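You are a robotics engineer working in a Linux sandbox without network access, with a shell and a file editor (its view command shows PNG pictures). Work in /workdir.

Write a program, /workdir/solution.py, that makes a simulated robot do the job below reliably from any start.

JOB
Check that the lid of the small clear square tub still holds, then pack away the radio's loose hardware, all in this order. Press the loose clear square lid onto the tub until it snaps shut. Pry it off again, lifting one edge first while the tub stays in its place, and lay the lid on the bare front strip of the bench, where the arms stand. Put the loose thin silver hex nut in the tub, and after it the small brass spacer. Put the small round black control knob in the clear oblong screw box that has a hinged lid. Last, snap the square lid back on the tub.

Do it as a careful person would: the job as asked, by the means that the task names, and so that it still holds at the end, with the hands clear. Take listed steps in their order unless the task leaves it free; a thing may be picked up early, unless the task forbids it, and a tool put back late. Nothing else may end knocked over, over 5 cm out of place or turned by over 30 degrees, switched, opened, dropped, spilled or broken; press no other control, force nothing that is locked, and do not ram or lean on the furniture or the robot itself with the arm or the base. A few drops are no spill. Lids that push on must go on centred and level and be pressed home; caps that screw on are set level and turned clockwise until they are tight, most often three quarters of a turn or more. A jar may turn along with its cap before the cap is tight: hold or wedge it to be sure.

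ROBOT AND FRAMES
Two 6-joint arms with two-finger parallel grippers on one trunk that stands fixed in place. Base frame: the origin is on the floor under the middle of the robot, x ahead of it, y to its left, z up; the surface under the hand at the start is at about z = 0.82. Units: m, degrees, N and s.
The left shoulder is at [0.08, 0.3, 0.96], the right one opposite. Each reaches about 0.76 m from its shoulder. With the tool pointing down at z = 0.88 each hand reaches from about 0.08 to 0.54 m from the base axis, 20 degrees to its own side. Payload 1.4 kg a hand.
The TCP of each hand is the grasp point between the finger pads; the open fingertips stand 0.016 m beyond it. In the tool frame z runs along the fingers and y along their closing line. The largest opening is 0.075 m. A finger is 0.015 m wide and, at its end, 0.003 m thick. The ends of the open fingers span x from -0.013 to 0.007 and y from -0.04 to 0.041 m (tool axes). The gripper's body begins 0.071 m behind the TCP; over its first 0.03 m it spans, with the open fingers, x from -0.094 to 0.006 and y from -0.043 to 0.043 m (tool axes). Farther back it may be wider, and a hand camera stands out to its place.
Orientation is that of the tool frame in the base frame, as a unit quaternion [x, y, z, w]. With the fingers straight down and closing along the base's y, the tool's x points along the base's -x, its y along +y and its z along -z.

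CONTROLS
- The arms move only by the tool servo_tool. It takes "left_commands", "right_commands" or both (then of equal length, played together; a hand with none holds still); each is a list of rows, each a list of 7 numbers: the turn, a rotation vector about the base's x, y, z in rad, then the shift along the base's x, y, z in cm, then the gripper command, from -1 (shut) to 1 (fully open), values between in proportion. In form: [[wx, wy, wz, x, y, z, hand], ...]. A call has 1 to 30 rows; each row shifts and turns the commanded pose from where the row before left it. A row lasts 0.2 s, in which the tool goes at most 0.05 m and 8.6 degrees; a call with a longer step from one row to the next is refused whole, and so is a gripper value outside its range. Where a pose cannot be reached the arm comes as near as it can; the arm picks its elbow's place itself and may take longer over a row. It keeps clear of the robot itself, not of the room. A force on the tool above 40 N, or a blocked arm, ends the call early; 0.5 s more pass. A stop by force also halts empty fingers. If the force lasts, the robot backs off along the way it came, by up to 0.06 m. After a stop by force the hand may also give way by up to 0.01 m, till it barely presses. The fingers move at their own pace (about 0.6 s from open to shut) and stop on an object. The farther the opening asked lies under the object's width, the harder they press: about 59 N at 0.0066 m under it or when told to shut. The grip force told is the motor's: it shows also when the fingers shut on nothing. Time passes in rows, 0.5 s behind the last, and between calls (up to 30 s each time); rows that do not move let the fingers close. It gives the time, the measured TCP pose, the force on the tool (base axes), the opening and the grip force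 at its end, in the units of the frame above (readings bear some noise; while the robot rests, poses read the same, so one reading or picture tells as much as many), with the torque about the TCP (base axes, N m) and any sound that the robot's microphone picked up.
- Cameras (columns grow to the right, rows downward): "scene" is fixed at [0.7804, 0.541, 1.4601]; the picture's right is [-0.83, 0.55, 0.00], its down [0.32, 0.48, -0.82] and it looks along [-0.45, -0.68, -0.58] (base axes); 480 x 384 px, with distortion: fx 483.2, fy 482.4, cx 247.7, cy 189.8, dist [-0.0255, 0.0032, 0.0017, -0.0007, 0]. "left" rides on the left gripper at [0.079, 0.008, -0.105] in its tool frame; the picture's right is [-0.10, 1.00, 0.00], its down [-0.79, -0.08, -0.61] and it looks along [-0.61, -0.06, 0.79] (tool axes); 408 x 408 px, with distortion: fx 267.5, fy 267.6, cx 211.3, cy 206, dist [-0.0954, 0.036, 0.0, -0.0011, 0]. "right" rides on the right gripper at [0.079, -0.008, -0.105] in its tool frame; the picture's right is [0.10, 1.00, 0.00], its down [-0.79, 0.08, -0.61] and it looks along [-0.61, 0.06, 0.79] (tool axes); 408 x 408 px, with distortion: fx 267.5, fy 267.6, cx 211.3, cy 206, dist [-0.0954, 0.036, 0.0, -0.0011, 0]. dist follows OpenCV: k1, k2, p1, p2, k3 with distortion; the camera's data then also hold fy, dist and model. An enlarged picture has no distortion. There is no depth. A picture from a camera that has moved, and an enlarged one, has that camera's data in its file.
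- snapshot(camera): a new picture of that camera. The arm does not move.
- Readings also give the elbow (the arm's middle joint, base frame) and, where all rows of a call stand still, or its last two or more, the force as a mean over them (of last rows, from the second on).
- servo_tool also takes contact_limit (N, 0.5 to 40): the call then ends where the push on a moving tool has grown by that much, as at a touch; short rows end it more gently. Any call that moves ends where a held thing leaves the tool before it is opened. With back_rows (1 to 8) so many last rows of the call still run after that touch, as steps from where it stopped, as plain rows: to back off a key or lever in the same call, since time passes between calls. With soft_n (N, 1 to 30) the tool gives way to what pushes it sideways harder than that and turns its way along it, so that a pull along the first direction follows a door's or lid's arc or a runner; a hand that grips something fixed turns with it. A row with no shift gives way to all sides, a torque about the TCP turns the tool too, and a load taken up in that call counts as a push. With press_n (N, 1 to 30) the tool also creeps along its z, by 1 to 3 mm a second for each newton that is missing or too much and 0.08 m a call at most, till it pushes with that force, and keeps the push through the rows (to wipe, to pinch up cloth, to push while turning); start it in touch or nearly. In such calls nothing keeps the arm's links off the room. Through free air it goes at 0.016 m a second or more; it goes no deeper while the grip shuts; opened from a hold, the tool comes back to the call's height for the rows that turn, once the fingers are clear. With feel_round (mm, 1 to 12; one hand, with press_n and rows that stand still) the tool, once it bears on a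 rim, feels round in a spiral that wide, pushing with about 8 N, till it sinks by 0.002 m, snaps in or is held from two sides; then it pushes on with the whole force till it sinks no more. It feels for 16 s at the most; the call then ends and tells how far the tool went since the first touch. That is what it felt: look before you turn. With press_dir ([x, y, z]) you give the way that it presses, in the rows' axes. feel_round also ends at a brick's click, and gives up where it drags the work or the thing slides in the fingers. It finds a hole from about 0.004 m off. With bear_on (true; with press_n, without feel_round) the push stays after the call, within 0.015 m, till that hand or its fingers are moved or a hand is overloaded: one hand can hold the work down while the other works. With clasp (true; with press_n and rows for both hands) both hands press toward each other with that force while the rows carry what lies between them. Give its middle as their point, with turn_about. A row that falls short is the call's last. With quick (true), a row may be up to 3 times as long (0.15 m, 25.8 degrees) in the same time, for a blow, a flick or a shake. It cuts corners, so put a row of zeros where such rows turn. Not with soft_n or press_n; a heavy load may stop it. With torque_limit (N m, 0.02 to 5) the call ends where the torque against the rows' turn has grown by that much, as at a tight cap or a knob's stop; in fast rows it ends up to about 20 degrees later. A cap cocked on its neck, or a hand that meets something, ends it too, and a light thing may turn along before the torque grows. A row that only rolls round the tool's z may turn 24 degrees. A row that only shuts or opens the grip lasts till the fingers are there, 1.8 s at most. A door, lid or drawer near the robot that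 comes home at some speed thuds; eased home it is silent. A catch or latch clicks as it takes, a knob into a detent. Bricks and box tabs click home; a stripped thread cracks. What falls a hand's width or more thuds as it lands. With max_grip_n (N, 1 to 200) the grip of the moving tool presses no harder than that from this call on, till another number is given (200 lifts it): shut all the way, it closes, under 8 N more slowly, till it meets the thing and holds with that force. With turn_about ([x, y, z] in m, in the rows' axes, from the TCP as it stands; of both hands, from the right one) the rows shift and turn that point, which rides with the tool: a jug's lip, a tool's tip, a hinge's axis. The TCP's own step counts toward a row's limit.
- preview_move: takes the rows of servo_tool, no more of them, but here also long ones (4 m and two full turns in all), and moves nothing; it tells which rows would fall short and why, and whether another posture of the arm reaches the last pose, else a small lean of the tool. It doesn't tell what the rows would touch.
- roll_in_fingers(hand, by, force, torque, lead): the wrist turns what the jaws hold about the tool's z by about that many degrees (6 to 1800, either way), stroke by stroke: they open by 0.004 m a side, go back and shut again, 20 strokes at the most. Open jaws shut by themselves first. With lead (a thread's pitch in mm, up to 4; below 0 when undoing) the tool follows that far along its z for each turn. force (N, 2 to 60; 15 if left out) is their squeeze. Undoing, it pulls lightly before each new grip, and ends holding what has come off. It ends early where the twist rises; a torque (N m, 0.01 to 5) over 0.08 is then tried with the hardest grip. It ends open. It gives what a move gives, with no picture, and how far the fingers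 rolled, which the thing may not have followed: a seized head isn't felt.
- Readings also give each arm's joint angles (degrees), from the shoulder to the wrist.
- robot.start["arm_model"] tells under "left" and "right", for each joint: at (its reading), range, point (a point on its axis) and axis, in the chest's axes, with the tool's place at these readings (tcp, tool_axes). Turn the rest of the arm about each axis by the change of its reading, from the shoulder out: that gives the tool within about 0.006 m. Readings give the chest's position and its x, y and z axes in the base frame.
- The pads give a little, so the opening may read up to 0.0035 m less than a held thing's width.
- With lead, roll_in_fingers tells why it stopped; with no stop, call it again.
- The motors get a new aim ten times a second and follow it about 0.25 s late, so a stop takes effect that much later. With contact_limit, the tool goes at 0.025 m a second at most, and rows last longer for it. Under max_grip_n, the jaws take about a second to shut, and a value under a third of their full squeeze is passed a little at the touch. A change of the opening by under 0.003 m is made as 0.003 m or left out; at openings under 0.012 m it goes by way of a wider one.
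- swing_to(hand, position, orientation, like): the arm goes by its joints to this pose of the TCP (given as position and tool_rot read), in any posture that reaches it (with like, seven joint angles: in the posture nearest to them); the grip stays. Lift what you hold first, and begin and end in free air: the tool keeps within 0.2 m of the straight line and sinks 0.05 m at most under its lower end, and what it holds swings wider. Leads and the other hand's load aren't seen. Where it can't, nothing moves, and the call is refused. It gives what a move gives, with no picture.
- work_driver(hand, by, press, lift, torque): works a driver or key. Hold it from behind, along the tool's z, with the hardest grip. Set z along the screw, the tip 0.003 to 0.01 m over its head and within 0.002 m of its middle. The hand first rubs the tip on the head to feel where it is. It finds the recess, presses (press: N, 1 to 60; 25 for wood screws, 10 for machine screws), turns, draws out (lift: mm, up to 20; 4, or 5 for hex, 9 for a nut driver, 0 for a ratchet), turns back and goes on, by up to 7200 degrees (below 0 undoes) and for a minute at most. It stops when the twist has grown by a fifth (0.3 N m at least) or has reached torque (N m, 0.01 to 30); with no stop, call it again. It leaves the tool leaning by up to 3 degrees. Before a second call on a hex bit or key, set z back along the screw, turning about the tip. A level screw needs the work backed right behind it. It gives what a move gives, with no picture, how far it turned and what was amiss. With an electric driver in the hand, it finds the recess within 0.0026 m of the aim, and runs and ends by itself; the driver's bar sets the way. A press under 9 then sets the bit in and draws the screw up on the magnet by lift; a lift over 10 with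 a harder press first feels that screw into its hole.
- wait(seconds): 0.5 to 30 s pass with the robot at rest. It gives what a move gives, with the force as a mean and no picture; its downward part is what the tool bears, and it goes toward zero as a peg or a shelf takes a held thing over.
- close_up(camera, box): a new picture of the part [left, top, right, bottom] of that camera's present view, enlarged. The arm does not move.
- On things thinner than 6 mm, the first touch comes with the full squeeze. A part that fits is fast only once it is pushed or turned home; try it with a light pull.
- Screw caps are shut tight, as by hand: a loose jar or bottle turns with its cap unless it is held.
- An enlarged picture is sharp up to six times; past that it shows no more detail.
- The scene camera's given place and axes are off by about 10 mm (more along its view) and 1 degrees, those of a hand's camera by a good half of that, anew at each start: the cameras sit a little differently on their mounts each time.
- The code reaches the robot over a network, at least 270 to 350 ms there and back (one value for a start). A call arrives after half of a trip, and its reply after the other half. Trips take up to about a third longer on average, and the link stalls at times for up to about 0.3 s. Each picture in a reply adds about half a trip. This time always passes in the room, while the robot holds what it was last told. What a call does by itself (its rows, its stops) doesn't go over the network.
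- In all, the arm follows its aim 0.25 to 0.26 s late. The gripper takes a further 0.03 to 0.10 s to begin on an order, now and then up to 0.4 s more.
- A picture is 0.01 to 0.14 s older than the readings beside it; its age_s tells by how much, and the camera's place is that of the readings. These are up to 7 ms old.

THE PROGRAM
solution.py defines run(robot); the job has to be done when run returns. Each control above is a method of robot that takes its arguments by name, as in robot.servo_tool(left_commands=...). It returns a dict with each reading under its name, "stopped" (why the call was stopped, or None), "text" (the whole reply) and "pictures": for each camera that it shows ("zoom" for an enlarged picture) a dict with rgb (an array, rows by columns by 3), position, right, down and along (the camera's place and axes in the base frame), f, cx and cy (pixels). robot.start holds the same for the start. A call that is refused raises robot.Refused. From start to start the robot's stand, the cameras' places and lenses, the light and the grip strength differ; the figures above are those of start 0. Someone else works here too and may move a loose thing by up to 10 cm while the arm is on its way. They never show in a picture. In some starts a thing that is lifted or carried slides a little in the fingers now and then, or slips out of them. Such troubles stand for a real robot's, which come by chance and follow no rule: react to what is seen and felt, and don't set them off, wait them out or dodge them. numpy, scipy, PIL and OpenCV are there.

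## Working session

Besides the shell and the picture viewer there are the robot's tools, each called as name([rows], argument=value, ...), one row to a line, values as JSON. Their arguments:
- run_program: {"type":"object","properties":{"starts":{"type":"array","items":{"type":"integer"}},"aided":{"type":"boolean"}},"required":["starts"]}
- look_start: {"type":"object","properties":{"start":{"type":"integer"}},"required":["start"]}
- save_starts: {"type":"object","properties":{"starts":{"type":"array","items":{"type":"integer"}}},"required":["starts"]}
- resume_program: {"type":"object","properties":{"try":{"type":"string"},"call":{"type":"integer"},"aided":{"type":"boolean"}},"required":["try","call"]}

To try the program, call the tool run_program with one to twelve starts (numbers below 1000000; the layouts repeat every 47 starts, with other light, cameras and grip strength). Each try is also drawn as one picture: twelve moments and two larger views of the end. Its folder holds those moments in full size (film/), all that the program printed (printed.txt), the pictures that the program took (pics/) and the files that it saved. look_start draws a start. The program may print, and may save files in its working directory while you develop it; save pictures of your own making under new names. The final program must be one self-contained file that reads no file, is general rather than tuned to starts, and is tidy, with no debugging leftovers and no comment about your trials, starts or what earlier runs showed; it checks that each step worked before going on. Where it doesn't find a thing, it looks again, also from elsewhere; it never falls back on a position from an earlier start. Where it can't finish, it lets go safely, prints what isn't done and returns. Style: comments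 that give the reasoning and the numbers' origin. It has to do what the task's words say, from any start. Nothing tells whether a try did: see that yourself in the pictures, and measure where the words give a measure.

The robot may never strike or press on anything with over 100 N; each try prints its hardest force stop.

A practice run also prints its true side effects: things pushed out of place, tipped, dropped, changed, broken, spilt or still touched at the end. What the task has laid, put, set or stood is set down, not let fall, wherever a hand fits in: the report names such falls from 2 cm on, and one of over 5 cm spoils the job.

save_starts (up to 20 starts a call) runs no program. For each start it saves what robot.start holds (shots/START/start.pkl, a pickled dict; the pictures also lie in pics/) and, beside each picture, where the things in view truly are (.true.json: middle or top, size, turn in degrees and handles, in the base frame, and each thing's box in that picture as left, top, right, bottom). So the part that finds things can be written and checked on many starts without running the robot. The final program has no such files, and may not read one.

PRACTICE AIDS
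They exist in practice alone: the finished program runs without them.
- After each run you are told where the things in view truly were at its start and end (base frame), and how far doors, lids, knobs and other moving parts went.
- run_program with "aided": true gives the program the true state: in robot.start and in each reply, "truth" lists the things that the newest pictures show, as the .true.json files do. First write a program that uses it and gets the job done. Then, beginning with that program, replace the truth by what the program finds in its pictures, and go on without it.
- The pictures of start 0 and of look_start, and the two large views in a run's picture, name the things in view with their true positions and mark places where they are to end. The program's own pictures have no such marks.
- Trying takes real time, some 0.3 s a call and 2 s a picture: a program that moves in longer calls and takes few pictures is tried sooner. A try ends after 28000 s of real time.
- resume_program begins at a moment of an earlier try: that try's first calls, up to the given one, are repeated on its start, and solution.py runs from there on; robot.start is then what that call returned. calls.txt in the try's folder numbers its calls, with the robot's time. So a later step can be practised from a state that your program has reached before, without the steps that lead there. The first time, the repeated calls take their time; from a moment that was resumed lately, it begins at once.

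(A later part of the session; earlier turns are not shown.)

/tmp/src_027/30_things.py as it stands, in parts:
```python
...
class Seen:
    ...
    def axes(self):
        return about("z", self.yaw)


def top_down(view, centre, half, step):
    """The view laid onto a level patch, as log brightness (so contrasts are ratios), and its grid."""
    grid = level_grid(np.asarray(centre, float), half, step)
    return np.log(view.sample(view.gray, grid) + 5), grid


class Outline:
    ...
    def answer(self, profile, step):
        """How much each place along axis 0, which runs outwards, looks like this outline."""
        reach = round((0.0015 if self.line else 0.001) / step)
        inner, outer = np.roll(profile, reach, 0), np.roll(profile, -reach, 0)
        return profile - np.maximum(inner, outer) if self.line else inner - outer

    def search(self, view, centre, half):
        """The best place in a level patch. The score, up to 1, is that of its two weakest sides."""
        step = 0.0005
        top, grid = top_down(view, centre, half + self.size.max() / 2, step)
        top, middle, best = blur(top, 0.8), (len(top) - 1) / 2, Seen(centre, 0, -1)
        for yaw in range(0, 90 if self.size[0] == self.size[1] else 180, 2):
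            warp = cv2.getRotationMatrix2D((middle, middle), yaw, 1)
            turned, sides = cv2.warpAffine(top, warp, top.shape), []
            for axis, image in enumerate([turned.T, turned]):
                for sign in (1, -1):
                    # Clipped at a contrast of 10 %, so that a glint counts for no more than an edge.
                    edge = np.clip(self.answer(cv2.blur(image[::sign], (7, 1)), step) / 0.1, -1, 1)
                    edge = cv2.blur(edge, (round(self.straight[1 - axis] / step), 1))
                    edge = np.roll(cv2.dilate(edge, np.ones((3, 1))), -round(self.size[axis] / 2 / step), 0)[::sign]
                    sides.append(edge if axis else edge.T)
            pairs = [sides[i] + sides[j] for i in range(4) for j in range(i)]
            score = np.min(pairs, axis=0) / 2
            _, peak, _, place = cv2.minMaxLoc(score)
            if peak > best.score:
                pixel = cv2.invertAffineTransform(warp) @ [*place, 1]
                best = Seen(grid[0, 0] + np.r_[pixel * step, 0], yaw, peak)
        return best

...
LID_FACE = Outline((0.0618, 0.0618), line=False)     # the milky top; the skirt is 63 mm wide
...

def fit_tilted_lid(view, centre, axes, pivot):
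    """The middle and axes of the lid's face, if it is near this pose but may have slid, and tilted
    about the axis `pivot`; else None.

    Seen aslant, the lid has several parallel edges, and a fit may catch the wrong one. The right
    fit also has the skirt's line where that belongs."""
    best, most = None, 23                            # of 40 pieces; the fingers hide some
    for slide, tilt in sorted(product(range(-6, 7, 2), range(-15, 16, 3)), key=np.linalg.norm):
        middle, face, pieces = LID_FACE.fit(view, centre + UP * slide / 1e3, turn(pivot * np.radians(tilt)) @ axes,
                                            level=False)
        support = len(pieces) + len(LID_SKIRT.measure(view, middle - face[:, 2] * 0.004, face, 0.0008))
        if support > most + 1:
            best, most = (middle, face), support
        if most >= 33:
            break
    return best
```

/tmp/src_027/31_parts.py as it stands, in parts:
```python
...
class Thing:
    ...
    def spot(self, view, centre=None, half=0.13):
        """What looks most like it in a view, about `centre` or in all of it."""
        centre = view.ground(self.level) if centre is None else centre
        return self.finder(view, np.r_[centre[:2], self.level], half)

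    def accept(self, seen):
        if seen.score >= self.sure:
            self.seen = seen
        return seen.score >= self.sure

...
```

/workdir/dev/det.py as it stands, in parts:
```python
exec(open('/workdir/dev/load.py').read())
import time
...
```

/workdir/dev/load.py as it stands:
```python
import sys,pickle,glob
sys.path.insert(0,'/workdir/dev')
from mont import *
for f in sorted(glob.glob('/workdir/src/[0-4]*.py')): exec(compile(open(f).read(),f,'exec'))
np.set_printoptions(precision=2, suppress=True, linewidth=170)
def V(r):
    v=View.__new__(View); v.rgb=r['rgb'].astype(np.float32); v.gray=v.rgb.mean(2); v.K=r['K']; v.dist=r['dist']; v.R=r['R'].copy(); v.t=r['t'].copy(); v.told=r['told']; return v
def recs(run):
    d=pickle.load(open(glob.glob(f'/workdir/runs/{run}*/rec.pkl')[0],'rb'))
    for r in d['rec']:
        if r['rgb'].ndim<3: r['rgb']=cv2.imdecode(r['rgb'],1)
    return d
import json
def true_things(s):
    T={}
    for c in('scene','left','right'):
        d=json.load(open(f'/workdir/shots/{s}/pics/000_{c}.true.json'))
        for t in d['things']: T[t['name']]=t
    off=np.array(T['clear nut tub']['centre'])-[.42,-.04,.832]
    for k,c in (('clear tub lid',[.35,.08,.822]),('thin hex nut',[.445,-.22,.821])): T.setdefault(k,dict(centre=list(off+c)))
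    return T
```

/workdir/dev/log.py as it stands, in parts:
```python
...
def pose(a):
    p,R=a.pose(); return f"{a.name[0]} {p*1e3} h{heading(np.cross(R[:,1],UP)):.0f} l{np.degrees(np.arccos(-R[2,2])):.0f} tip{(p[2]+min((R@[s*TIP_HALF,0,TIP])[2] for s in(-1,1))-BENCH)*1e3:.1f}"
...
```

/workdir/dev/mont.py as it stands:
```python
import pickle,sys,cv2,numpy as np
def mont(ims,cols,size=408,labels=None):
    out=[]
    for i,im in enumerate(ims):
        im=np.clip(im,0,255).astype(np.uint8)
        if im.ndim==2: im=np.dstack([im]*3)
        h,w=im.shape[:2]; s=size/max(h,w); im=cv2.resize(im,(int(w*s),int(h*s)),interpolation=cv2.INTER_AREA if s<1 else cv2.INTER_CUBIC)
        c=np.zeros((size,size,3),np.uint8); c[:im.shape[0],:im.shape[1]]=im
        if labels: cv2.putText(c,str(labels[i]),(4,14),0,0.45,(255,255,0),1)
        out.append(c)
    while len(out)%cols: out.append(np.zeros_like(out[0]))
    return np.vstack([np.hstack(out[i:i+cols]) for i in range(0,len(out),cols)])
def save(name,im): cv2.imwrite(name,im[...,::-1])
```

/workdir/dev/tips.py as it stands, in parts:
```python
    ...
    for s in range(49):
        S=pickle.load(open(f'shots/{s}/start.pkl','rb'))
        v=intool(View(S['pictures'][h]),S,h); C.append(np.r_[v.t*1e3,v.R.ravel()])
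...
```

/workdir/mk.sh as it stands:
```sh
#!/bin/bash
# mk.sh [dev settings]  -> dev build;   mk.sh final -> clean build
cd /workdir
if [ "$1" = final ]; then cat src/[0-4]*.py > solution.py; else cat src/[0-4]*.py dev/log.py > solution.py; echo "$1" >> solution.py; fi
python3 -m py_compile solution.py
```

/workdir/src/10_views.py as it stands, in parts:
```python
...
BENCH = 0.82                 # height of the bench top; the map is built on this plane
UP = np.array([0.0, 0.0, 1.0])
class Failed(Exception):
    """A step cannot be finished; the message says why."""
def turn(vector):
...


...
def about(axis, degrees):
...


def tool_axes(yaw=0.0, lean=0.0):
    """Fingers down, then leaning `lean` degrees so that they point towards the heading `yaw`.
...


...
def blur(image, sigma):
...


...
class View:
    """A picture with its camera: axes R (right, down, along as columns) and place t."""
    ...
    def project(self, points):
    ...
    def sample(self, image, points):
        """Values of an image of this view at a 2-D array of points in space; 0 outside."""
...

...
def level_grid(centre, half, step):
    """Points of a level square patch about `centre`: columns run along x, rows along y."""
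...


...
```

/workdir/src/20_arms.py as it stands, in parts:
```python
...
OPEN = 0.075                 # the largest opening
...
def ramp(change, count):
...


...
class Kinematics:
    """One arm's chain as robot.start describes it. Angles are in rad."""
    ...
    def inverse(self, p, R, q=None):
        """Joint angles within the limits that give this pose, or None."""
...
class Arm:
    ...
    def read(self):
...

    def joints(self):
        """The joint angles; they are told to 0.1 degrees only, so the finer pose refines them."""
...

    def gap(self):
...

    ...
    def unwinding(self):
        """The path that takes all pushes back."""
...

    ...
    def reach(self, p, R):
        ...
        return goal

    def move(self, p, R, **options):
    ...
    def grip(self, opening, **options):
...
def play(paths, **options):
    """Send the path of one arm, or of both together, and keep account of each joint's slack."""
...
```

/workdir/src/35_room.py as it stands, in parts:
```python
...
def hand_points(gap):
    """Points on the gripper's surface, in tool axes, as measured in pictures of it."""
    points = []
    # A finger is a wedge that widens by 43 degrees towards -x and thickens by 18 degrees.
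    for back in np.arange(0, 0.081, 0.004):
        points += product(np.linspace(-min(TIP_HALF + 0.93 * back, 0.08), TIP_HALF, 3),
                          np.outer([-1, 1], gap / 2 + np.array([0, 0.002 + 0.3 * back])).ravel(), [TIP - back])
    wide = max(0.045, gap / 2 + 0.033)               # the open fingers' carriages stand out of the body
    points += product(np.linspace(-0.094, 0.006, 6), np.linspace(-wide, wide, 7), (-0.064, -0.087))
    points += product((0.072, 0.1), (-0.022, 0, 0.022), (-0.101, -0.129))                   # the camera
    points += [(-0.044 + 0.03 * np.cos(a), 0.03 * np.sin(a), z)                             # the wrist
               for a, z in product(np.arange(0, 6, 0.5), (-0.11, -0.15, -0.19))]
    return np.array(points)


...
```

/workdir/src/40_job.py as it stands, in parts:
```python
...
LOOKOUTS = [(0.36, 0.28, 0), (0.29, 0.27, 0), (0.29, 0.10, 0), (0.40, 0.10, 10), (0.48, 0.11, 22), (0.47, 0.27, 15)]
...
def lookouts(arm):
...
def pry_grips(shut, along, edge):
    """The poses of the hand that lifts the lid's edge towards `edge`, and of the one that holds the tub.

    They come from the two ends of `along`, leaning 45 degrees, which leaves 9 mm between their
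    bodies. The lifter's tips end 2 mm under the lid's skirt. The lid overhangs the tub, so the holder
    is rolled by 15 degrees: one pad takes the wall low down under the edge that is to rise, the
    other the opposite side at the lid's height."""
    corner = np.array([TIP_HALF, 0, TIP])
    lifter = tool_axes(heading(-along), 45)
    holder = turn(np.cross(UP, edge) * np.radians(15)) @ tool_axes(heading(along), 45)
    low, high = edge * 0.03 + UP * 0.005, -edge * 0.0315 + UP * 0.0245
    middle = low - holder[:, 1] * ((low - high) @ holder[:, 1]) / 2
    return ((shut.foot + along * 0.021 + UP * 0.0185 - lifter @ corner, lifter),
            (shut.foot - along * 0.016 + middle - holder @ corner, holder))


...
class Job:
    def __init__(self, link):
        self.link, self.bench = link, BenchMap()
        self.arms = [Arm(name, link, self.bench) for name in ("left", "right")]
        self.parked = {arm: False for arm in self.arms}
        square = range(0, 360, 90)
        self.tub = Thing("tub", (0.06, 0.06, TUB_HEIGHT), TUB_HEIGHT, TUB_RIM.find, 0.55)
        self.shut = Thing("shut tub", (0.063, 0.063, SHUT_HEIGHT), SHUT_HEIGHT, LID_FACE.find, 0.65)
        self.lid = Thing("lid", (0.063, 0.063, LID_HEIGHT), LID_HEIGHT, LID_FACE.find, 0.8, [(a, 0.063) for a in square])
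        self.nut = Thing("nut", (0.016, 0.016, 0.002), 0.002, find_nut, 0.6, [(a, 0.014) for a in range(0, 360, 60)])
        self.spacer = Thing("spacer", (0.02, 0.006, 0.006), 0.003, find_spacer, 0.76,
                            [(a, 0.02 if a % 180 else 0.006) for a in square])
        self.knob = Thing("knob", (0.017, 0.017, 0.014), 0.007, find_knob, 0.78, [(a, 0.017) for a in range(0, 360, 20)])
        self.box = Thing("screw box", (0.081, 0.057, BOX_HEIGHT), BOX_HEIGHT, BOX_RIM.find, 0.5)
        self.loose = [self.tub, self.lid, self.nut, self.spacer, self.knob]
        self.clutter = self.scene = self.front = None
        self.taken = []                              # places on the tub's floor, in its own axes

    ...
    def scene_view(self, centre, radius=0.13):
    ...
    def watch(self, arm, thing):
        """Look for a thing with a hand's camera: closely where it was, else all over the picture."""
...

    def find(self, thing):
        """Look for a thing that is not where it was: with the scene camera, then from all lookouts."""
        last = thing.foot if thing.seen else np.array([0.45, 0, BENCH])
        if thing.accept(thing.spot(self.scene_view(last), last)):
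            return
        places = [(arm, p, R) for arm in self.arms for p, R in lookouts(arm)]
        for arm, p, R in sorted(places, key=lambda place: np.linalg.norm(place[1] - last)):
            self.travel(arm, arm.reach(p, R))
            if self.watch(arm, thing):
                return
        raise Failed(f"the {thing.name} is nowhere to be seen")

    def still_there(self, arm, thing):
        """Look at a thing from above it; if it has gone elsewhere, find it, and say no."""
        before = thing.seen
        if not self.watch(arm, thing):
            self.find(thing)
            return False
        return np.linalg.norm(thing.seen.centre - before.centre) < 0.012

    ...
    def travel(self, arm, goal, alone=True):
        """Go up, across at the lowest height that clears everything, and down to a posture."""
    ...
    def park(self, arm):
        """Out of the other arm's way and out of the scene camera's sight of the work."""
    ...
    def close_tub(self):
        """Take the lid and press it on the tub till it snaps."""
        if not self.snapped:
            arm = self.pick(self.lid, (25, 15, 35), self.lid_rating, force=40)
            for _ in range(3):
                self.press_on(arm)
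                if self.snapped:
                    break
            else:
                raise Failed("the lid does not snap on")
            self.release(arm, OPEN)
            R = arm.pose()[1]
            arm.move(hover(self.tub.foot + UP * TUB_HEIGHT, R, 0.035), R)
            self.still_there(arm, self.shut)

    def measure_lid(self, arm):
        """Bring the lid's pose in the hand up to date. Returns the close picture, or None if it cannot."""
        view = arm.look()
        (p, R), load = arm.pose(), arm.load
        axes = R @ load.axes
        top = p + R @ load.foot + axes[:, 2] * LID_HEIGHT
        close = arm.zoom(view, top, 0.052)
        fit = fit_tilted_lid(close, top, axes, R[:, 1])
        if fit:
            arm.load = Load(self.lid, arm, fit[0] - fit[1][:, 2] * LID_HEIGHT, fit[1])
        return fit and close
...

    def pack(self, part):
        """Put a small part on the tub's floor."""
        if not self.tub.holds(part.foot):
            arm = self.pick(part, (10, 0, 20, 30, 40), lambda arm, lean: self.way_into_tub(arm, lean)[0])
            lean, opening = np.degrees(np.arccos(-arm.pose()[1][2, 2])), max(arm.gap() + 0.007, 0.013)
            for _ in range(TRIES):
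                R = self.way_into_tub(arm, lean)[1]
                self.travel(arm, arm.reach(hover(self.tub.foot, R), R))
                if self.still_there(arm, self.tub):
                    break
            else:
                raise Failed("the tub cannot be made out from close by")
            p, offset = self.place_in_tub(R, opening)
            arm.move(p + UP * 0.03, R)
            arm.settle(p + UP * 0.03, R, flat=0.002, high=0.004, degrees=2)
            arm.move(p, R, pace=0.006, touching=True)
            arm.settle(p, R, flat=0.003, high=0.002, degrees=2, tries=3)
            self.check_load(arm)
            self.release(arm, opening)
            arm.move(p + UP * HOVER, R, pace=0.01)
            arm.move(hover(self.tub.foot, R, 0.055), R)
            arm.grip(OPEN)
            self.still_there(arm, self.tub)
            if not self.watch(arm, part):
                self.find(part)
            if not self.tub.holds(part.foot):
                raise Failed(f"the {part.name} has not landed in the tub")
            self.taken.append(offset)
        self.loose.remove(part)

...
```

View /workdir/runs/029_start8/film.png

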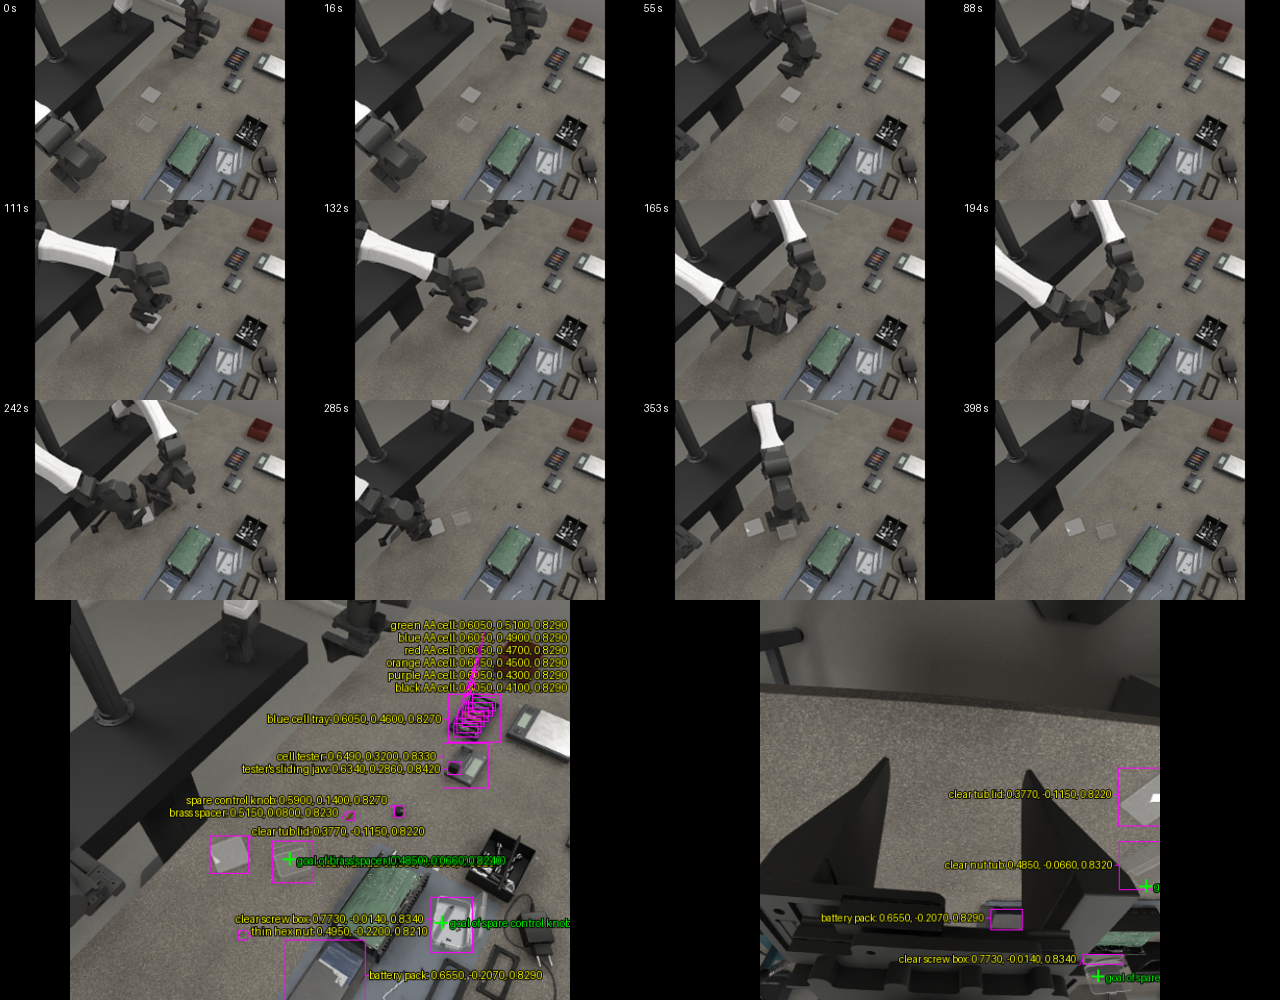

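```bash
cd /workdir; cat dev/det.py; cat > dev/lidc.py <<'E'
exec(open('/workdir/dev/load.py').read())
def stats(v,c,yaw=0):
    g=level_grid(np.zeros(3),.04,.0005); d=np.abs(g[...,:2]).max(-1); P=c+g@about('z',yaw).T
    im=v.sample(v.gray,P); top=blur(np.log(im+5),2)
    if (im==0).mean()>0: return None
    i=top[d<.025]; o=np.median(top[(d>.035)&(d<.04)]); return np.r_[np.percentile(i,[5,50,95])-o]
for s in range(0,49,2):
    st=pickle.load(open(f'shots/{s}/start.pkl','rb')); v=View(st['pictures']['scene']); T=true_things(s); out=[]
    for n,z in (('clear tub lid',.8245),('clear nut tub',.8245)):
        c=np.r_[T[n]['centre'][:2],z]; seen=LID_FACE.find(v,c,.03); out.append(f"{n[6:]} {seen.score:.2f} {stats(v,seen.centre,seen.yaw)}")
    print(s,*out)
E
python3 dev/lidc.py
```

```text
exec(open('/workdir/dev/load.py').read())
import time
for s in (0,12,16,24):
    d=recs(f'011_start{s}'); T=true_things(s)
    for name,z,f in(('thin hex nut',.822,find_nut),('brass spacer',.823,find_spacer),('spare control knob',.827,find_knob)):
        c=np.array(T[name]['centre']); out=[]; false=0; t0=time.time()
        for r in d['rec']:
            if r['tag'].startswith('scene'): continue
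            v=V(r)
            if r['tag'].endswith('zoom'):
                if r['tag'][:3] not in name: continue
                S=f(v,np.r_[c[:2],z],0.02)
            else: S=f(v,v.ground(z),0.14)
            e=(S.centre-c)[:2]*1e3
            if np.hypot(*e)<12: out.append(f"{r['tag'][-4:]} {S.score:.2f}({e[0]:.1f},{e[1]:.1f},{S.yaw:.0f})")
            elif S.score>false: false=S.score; fw=S.centre
        print(s,name,'false %.2f'%false,fw if false else '','t %.1f'%(time.time()-t0),' '.join(out))
0 tub lid 0.89 [0.32 0.34 0.36] nut tub 0.00 [0.01 0.09 0.17]
2 tub lid 0.87 [0.34 0.35 0.62] nut tub 0.89 [0.03 0.11 0.2 ]
4 tub lid 0.77 [0.34 0.35 0.36] nut tub 0.00 [0.01 0.08 0.16]
6 tub lid 0.95 [0.31 0.43 0.66] nut tub 0.56 [-0.01  0.22  0.54]
8 tub lid 0.97 [0.34 0.35 0.37] nut tub 0.74 [-0.02  0.11  0.18]
10 tub lid 0.35 [0.28 0.31 0.32] nut tub 0.00 [0.02 0.11 0.18]
12 tub lid 0.50 [0.22 0.36 0.39] nut tub 0.81 [-0.02  0.13  0.19]
14 tub lid 1.00 [0.31 0.32 0.33] nut tub 0.80 [-0.04  0.1   0.16]
16 tub lid 0.97 [0.35 0.36 0.38] nut tub 0.76 [-0.01  0.09  0.19]
18 tub lid 0.84 [0.3  0.31 0.33] nut tub 0.68 [-0.02  0.08  0.16]
20 tub lid 0.97 [0.28 0.31 0.33] nut tub 0.72 [-0.05  0.05  0.18]
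22 tub lid 0.97 [0.36 0.38 0.39] nut tub 0.75 [-0.05  0.1   0.18]
24 tub lid 0.84 [0.33 0.35 0.36] nut tub 0.69 [-0.02  0.09  0.18]
26 tub lid 0.97 [0.29 0.31 0.33] nut tub 0.37 [0.04 0.09 0.16]
28 tub lid 1.00 [0.32 0.33 0.35] nut tub 0.94 [-0.01  0.09  0.16]
30 tub lid 0.89 [0.34 0.35 0.63] nut tub 0.83 [0.   0.12 0.18]
32 tub lid 0.97 [0.35 0.37 0.39] nut tub 0.86 [-0.02  0.13  0.18]
34 tub lid 0.73 [-0.    0.35  0.36] nut tub 0.00 [-0.01  0.1   0.17]
36 tub lid 0.84 [0.34 0.36 0.72] nut tub 0.69 [0.01 0.11 0.2 ]
38 tub lid 0.60 [0.29 0.31 0.32] nut tub 0.00 [-0.02  0.07  0.16]
40 tub lid 0.81 [0.31 0.34 0.59] nut tub 0.00 [0.05 0.11 0.18]
42 tub lid 1.00 [0.29 0.31 0.32] nut tub 0.41 [0.03 0.1  0.18]
44 tub lid 0.00 [-0.68  0.32  0.35] nut tub 0.00 [0.   0.04 0.15]
46 tub lid 0.89 [0.33 0.35 0.37] nut tub 0.73 [-0.02  0.09  0.17]
48 tub lid 0.95 [0.3  0.32 0.34] nut tub 0.39 [-0.01  0.08  0.14]
```

```bash
cd /workdir; ls runs/029_start6/pics | head -50 | tr '\n' ' '; python3 - <<'E'
import sys,glob
sys.path.insert(0,'/workdir/dev')
from mont import *
import numpy as np
from PIL import Image
F=[f for f in sorted(glob.glob('/workdir/runs/029_start6/pics/*left.png'))][:14]
print(F)
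save('/workdir/m0.png',mont([np.array(Image.open(f).convert('RGB')) for f in F],5,300,[f[-14:] for f in F]))
E
```

```text
000_left.json 000_left.png 000_right.json 000_right.png 000_scene.json 000_scene.png 003_left.json 003_left.png 004_zoom.json 004_zoom.png 005_left.json 005_left.png 008_left.json 008_left.png 010_left.json 010_left.png 013_left.json 013_left.png 015_left.json 015_left.png 017_left.json 017_left.png 023_right.json 023_right.png 024_zoom.json 024_zoom.png 025_right.json 025_right.png 027_right.json 027_right.png 030_right.json 030_right.png 032_right.json 032_right.png 034_right.json 034_right.png 037_right.json 037_right.png 041_right.json 041_right.png 042_zoom.json 042_zoom.png 045_scene.json 045_scene.png 046_zoom.json 046_zoom.png 047_zoom.json 047_zoom.png 049_zoom.json 049_zoom.png ['/workdir/runs/029_start6/pics/000_left.png', '/workdir/runs/029_start6/pics/003_left.png', '/workdir/runs/029_start6/pics/005_left.png', '/workdir/runs/029_start6/pics/008_left.png', '/workdir/runs/029_start6/pics/010_left.png', '/workdir/runs/029_start6/pics/013_left.png', '/workdir/runs/029_start6/pics/015_left.png', '/workdir/runs/029_start6/pics/017_left.png', '/workdir/runs/029_start6/pics/056_left.png', '/workdir/runs/029_start6/pics/076_left.png', '/workdir/runs/029_start6/pics/095_left.png', '/workdir/runs/029_start6/pics/114_left.png']
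```

View /workdir/m0.png

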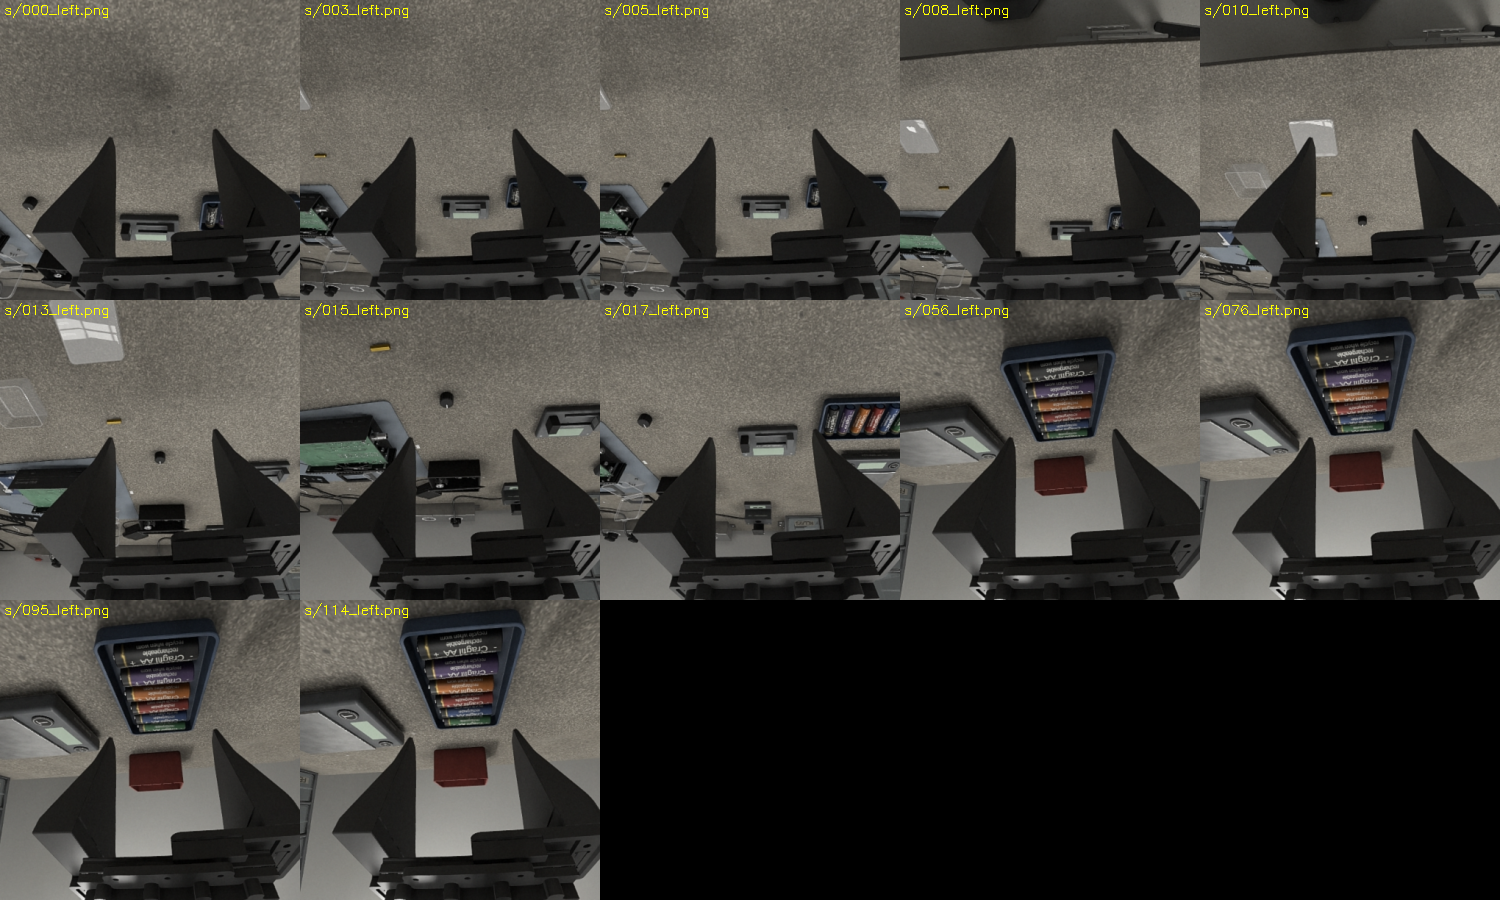

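```bash
cd /workdir; for s in 5 7; do echo == $s; grep -n "STEP\|see tub\|see shut\|Trouble\|HEARD\|grip 0\|release\|move" runs/029_start$s/printed.txt | cut -c1-190 | sed -n '1,70p' | grep -v "^.*STEP [56]" | awk '/STEP 4/{exit} {print}'; grep -A1 "HEARD pop" -A2 runs/029_start$s/printed.txt | tail -1 | cut -c150-400; done
```

```text
== 5
1:#0 0s === STEP 0 look over the bench real 0
3:   #38 62s see tub ok 0.90 [368.5 -90.  844. ] y-0.5 rise-0.4 [true [370. -90. 832.] y-90.0 t0 z[0.82, 0.844]]
10:#41 62s === STEP 1 snap the lid on the tub real 191
15:   #53 109s grip 0 gap 62.0 l [297.1  30.9 836.4] h-0 l25 tip-0.6 F [-0.9  1.4  5.1]
17:   #57 114s see tub ok 0.67 [368.6 -89.8 844. ] y-0.4 rise-0.1 [true [370. -90. 832.] y-90.0 t0 z[0.82, 0.844]]
18:   #60 117s lid in hand moved [0.  0.2 0.4] [-0.4 -0.1 -0.8] est [370.  -89.8 851.5] [true [372. -90. 854.] y-90.0 t0 z[0.851, 0.856]]
23:   #79 143s HEARD snap
27:   #83 147s release lid est [367.  -88.2 842. ] [true [369. -89. 843.] y-91.0 t0 z[0.841, 0.845]]
28:   #87 151s see shut tub ok 1.00 [367.2 -89.1 845.2] y-0.8 rise-0.4 [true [369. -89. 843.] y-91.0 t0 z[0.841, 0.845]]
29:#87 151s === STEP 2 pry the lid off and lay it on the front strip real 346
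31:   #90 157s see shut tub ok 0.84 [367.8 -89.4 845.2] y-1.0 rise-0.2 [true [369. -89. 843.] y-91.0 t0 z[0.841, 0.845]]
32:   #93 162s see shut tub ok 0.87 [367.6 -91.7 845.2] y-0.7 rise-0.1 [true [369. -89. 843.] y-91.0 t0 z[0.841, 0.845]]
35:   #98 173s grip 0 gap 62.0 l [369.8 -63.1 854.3] h-91 l45 tip18.8 F [-1.8  1.2  0.8]
36:   #99 179s grip 0 gap 64.0 r [ 371.6 -114.6  846.9] h89 l47 tip11.9 F [ 2.  -0.9 -0.1]
43:   #106 190s HEARD pop
46:   #110 196s move l 2 [ 0.1  5.  20. ] miss [ -3.7   5.5 -10.5] F [-0.7 -2.3 -6.5]
47:   #113 201s move r 2 [  7.3 -28.6  27. ] miss [ 2.7 -1.9  1.6] F [-1.5 -1.1  0. ]
49:   #120 213s release lid est [ 301.8 -199.   825.2] [true [ 303. -201.  825.] y-91.0 t0 z[0.823, 0.827]]
52:#124 222s === STEP 3 put the nut in the tub real 520
58:   #135 243s grip 0 gap 13.3 r [ 393.6 -271.3  836.3] h-1 l10 tip-0.5 F [ 0.2 -0.8  6.4]
60:   #139 247s see tub ok 0.85 [364.6 -84.  844. ] y87.7 rise-0.1 [true [366. -84. 832.] y-92.0 t0 z[0.82, 0.844]]
63:   #142 253s release nut est [350.7 -85.7 825.2] [true [354. -87. 825.] y-120.0 t1 z[0.824, 0.827]]
65:   #148 261s see tub ok 1.00 [364.6 -84.  844. ] y87.6 rise-0.1 [true [366. -84. 832.] y-92.0 t0 z[0.82, 0.844]]
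-2.1  1.7] T[ 0.4  2.6 -0.1] g62.0 [true [371. -94. 832.] y-92.0 t1 z[0.82, 0.845]] [true [371. -94. 852.] y-91.0 t17 z[0.84, 0.863]]
== 7
1:#0 0s === STEP 0 look over the bench real 0
3:   #38 60s see tub ok 0.89 [424.9  12.8 844. ] y-0.4 rise-0.3 [true [420.  10. 832.] y-90.0 t0 z[0.82, 0.844]]
10:#41 60s === STEP 1 snap the lid on the tub real 191
15:   #52 104s grip 0 gap 62.1 l [353.3 135.  837.5] h-0 l25 tip0.4 F [-0.8 -0.1  5.2]
17:   #56 108s see tub ok 0.78 [424.7  13.1 844. ] y-0.3 rise-0.3 [true [420.  10. 832.] y-90.0 t0 z[0.82, 0.844]]
18:   #59 112s lid in hand moved [-0.1  0.1 -0.9] [-1.  -0.2 -0.8] est [424.5  13.5 855.1] [true [420.  11. 857.] y-90.0 t0 z[0.855, 0.86]]
23:   #84 144s HEARD snap
27:   #88 147s release lid est [423.4  14.6 842.8] [true [419.  11. 843.] y-91.0 t1 z[0.84, 0.846]]
28:   #92 151s see shut tub ok 0.87 [423.4  14.  845.2] y-1.6 rise-1.0 [true [419.  11. 843.] y-91.0 t0 z[0.841, 0.845]]
29:#92 151s === STEP 2 pry the lid off and lay it on the front strip real 351
32:   #95 157s see shut tub ok 0.95 [422.7  17.4 845.2] y88.5 rise-1.4 [true [419.  11. 843.] y-91.0 t0 z[0.841, 0.845]]
34:   #98 162s see shut tub ok 0.84 [420.7  16.4 845.2] y-1.4 rise0.5 [true [419.  11. 843.] y-91.0 t0 z[0.841, 0.845]]
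37:   #106 175s grip 0 gap 62.1 l [423.1  45.1 851.7] h-91 l45 tip16.1 F [1.6 0.6 1.4]
38:   #107 181s grip 0 gap 62.7 r [423.3  -7.3 848.6] h88 l47 tip13.5 F [ 2.7  0.4 -0.2]
45:   #114 191s HEARD pop
48:   #118 197s move l 2 [ 0.1  5.  20. ] miss [-3.9  5.8 -8.2] F [ 2.3 -2.  -5.9]
49:   #121 202s move r 2 [  6.8 -28.9  26.8] miss [ 2.4 -1.6 -0.4] F [ 1.5 -0.3 -0.8]
51:   #127 212s release lid est [336.1 -78.4 827.1] [true [332. -84. 829.] y-92.0 t1 z[0.826, 0.831]]
54:#131 220s === STEP 3 put the nut in the tub real 515
60:   #140 239s grip 0 gap 13.1 r [ 446.3 -166.6  836. ] h-0 l20 tip-1.1 F [-1.1  0.4  4.6]
62:   #144 243s see tub ok 1.00 [422.3  24.3 844. ] y-0.9 rise-0.2 [true [418.  21. 832.] y-91.0 t0 z[0.82, 0.844]]
65:   #147 248s release nut est [408.5  20.7 826.3] [true [406.  17. 827.] y-122.0 t4 z[0.826, 0.829]]
67:   #153 255s see tub ok 1.00 [422.5  24.4 844. ] y89.0 rise-0.3 [true [418.  21. 832.] y-91.0 t0 z[0.82, 0.844]]
   0.5] T[0.1 2.3 0.8] g62.1 [true [419.  11. 832.] y-93.0 t0 z[0.82, 0.844]] [true [418.  11. 851.] y-90.0 t17 z[0.84, 0.863]]
```

```bash
cd /workdir; sed -n '18,23p' runs/029_start7/printed.txt | cut -c1-200; sed -n '18,23p' runs/029_start5/printed.txt | cut -c1-200; python3 - <<'E'
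s=open('src/30_things.py').read()
s=s.replace('''                    # Clipped at a contrast of 10 %, so that a glint counts for no more than an edge.
                    edge = np.clip(self.answer(cv2.blur(image[::sign], (7, 1)), step) / 0.1, -1, 1)''','''                    # Clipped at its usual contrast, so that a glint counts for no more than an edge.
                    edge = np.clip(self.answer(cv2.blur(image[::sign], (7, 1)), step) / (0.1 if self.line else 0.16), -1, 1)''')
s=s.replace('''def fit_tilted_lid(''','''def find_lid(view, centre, half):
    """The lid is milky: its face is a third brighter than the bench, the empty tub's floor a tenth."""
    seen = LID_FACE.find(view, centre, half)
    top, grid = top_down(view, seen.centre, 0.05, 0.0005)
    out = np.abs((grid - seen.centre) @ seen.axes()).max(axis=2)
    seen.contrast = np.percentile(blur(top, 2)[out < 0.025], 35) - np.percentile(top[abs(out - 0.039) < 0.003], 60)
    return seen


def fit_tilted_lid(''')
open('src/30_things.py','w').write(s)
E
cat > dev/lidc2.py <<'E'
exec(open('/workdir/dev/load.py').read())
for run in sys.argv[1:]:
    out=[];fal=[]
    for r in recs(run)['rec']:
        t=r['truth'].get('clear tub lid'); tub=r['truth'].get('clear nut tub')
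        if 'zoom' not in r['tag']: continue
        v=V(r)
        for T,z,L in ((t,None,out),(tub,.8245,fal)):
            if not T or T.get('tilt',0)>3: continue
            if z and t and np.hypot(*np.subtract(t['centre'],tub['centre'])[:2])<.03: continue
            c=np.r_[T['centre'][:2],z or T['centre'][2]+.0022]
            uv=v.project(c)
            if not (.25<uv[0]/v.gray.shape[1]<.75 and .25<uv[1]/v.gray.shape[0]<.75) or c[2]>.847: continue
            s=find_lid(v,c,.02)
            if s.score>.45: L.append(f"{r['tag'][-1]}{'S' if c[2]>.83 else ''}:{s.score:.2f}/{s.contrast:.2f}")
    print(run,*out); print('   tub as lid',*fal)
E
python3 dev/lidc2.py 029_start5 029_start7 029_start8 027_start3 027_start24
```

```text
   #59 112s lid in hand moved [-0.1  0.1 -0.9] [-1.  -0.2 -0.8] est [424.5  13.5 855.1] [true [420.  11. 857.] y-90.0 t0 z[0.855, 0.86]]
   #70 128s settle l True [ 0.4  0.3 -0.1] [0. 0. 0.]
   #81 139s settle l True [ 0.3 -0.2  0.4] [-0.1 -0.3  0. ]
   #82 141s push l [422.7  13.5 859.7] h-2 l25 tip22.7 F[-1.1  0.8  5.8] T[ 0.7 -0.7 -0.3] g62.1 
   #83 142s push l [422.   16.4 856.6] h-1 l25 tip19.6 F[ 1.8 -0.6  8.8] T[ 0.4 -1.3  0.5] g62.1 
   #84 144s HEARD snap
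   #60 117s lid in hand moved [0.  0.2 0.4] [-0.4 -0.1 -0.8] est [370.  -89.8 851.5] [true [372. -90. 854.] y-90.0 t0 z[0.851, 0.856]]
   #64 126s settle l True [0.3 0.  0.1] [0.1 0.  0. ]
   #76 139s settle l True [ 0.5 -0.4 -0.3] [ 0.  -0.1 -0. ]
   #77 140s push l [364.7 -87.5 856.8] h-1 l25 tip19.8 F[ 0.8 -2.4  3.4] T[ 0.5 -0.2 -0.1] g62.0 
   #78 142s push l [364.3 -87.6 855.6] h-1 l25 tip18.6 F[-2.   2.5  6.3] T[ 0.1 -1.  -0.4] g62.0 
   #79 143s HEARD snap
029_start5 l:1.00/0.33 sS:0.45/0.13 sS:0.45/0.12 lS:1.00/0.32 lS:0.83/0.29 rS:0.87/0.35 s:1.00/0.24 r:1.00/0.30 sS:0.57/0.45 sS:0.57/0.45 rS:0.97/0.36
   tub as lid r:0.81/0.15 s:0.49/-0.12 r:0.57/0.10 s:0.52/0.02 l:0.52/0.01 s:0.45/-0.64 l:0.67/3.13 s:1.00/0.05
029_start7 l:1.00/0.34 lS:0.87/0.34 lS:0.94/0.29 rS:0.87/0.44 sS:0.91/0.43 s:0.97/0.26 r:0.97/0.34 sS:0.57/0.54 sS:0.57/0.54 rS:1.00/0.40
   tub as lid s:0.65/-0.94 r:0.55/0.12 l:0.58/0.10 s:0.80/-0.76 l:0.52/0.10
029_start8 r:1.00/0.32 sS:0.48/-0.53 sS:0.56/-0.46 rS:0.95/0.35 lS:0.92/0.28 rS:0.87/0.33 rS:0.94/0.27 lS:0.84/0.35 s:0.46/0.29 s:0.95/0.26 r:1.00/0.34 s:1.00/0.26 r:1.00/0.33 s:1.00/0.25
   tub as lid l:0.51/-0.02 s:0.99/0.09 s:1.00/0.11 l:0.63/-0.01 s:0.87/0.15 s:0.99/0.08 l:0.65/-0.01 s:0.77/0.17
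027_start3 l:0.95/0.29 s:0.50/-0.69 r:1.00/0.35 sS:0.57/0.41 sS:0.58/0.41 rS:0.97/0.35 lS:0.78/0.26 rS:0.97/0.33 r:0.99/0.31 r:1.00/0.31
   tub as lid s:0.54/-0.04 r:0.55/0.16 s:0.65/-0.83 r:0.56/0.13 s:0.82/0.03 l:0.66/0.00 l:0.69/-0.01 l:0.58/3.05
027_start24 l:1.00/0.33 sS:0.51/0.37 lS:0.89/0.34 lS:0.84/0.27 rS:0.87/0.38 s:0.96/0.40 l:0.97/0.32
   tub as lid s:1.00/0.03 r:0.55/0.14 s:0.66/-0.92 s:0.69/-0.99 l:0.63/3.19
```

```bash
cd /workdir; python3 - <<'E'
s=open('src/30_things.py').read()
s=s.replace('''    """The lid is milky: its face is a third brighter than the bench, the empty tub's floor a tenth."""''','''    """The lid is milky: its face is over 0.24 brighter than the bench, the tub's floor under 0.17."""''')
s=s.replace('''    seen.contrast = np.percentile(blur(top, 2)[out < 0.025], 35) - np.percentile(top[abs(out - 0.039) < 0.003], 60)
''','''    contrast = np.percentile(blur(top, 2)[out < 0.025], 35) - np.percentile(top[abs(out - 0.039) < 0.003], 60)
    seen.score *= np.interp(contrast, (0.1, 0.21), (0, 1))
''')
open('src/30_things.py','w').write(s)
s=open('src/40_job.py').read()
s=s.replace("LID_FACE.find,","find_lid,")
a=s.index('    def find(self, thing):'); b=s.index('    def still_there(')
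s=s[:a]+'''    def find(self, thing):
        """Look for a thing with the scene camera: where it was, then all over the bench with the arms
        out of the way. Then from the lookouts, and from beside them, since the fingers hide much."""
        last = thing.foot if thing.seen else np.array([0.42, 0, BENCH])
        for centre in [last, last, *np.array(list(product((0.36, 0.56), (0, -0.2, 0.2), [BENCH])))]:
            if thing.accept(thing.spot(self.scene_view(centre), centre)):
                return
            for arm in self.arms:
                self.park(arm)
        places = [(arm, p, R) for arm in self.arms for p, R in lookouts(arm)]
        places.sort(key=lambda place: np.linalg.norm(place[1] - last))
        for shift, (arm, p, R) in product((0, 0.04), places):
            self.travel(arm, arm.reach(p + [shift, -shift * arm.side, 0], R))
            if self.watch(arm, thing):
                return
        raise Failed(f"the {thing.name} is nowhere to be seen")

'''+s[b:]
s=s.replace('''    is rolled by 15 degrees: one pad takes the wall low down under the edge that is to rise, the
    other the opposite side at the lid's height."""''','''    is rolled by 14 degrees: one pad takes the wall low down under the edge that is to rise, the
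    other the opposite side at the lid's height, 8 mm from its tip."""''')
s=s.replace("np.cross(UP, edge) * np.radians(15)","np.cross(UP, edge) * np.radians(14)").replace("edge * 0.03 + UP * 0.005,","edge * 0.03 + UP * 0.0025,")
a=s.index('''            if not self.snapped:
                break
        else:
            raise Failed("the lid does not come off")'''); b=s.index('    def pack(self, part):')
s=s[:a]+'''            if not self.snapped:
                break
            if min(lifter.gap(), holder.gap()) < 0.057:
                raise Failed("the fingers have slid off the tub")
        else:
            raise Failed("the lid does not come off")
        lifter.load = load
        # While both unwind, the lid swings up by 18 degrees about the edge that is still on the rim.
        (p, R), hinge = lifter.pose(), rim - edge * 0.03
        spins = turn(ramp(axis * np.radians(18), 6))
        swing = [lifter.reach(hinge + spin @ (p - hinge) + UP * rise, spin @ R) - lifter.joints()
                 for spin, rise in zip(spins, ramp(0.003, 6))]
        play({holder: holder.unwinding(), lifter: lifter.unwinding() + swing})
        # The holder's upper pad leans over that edge, so it leaves first. Then the lid rises along
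        # its own normal, which takes its skirt and the finger beside it away from the wall.
        holder.grip(OPEN)
        p, R = holder.pose()
        holder.move(p - R[:, 2] * 0.04, R, pace=0.01)
        p, R = lifter.pose()
        lifter.move(p + spins[-1] @ UP * 0.025, R, pace=0.007)
        return lifter

'''+s[b:]
open('src/40_job.py','w').write(s)
E
python3 - <<'E'
exec(open('/workdir/dev/load.py').read())
st=pickle.load(open('/workdir/shots/0/start.pkl','rb'))
for n,sd in (('left',1),('right',-1)):
    K=Kinematics(st['arm_model'][n],np.array([0,0,.96]))
    print([K.inverse(np.array([x+.04,(y-.04)*sd,.95]),tool_axes(0,l)) is not None for x,y,l in LOOKOUTS])
E
./mk.sh
```

```text
[True, True, True, True, True, True]
[True, True, True, True, True, True]
```

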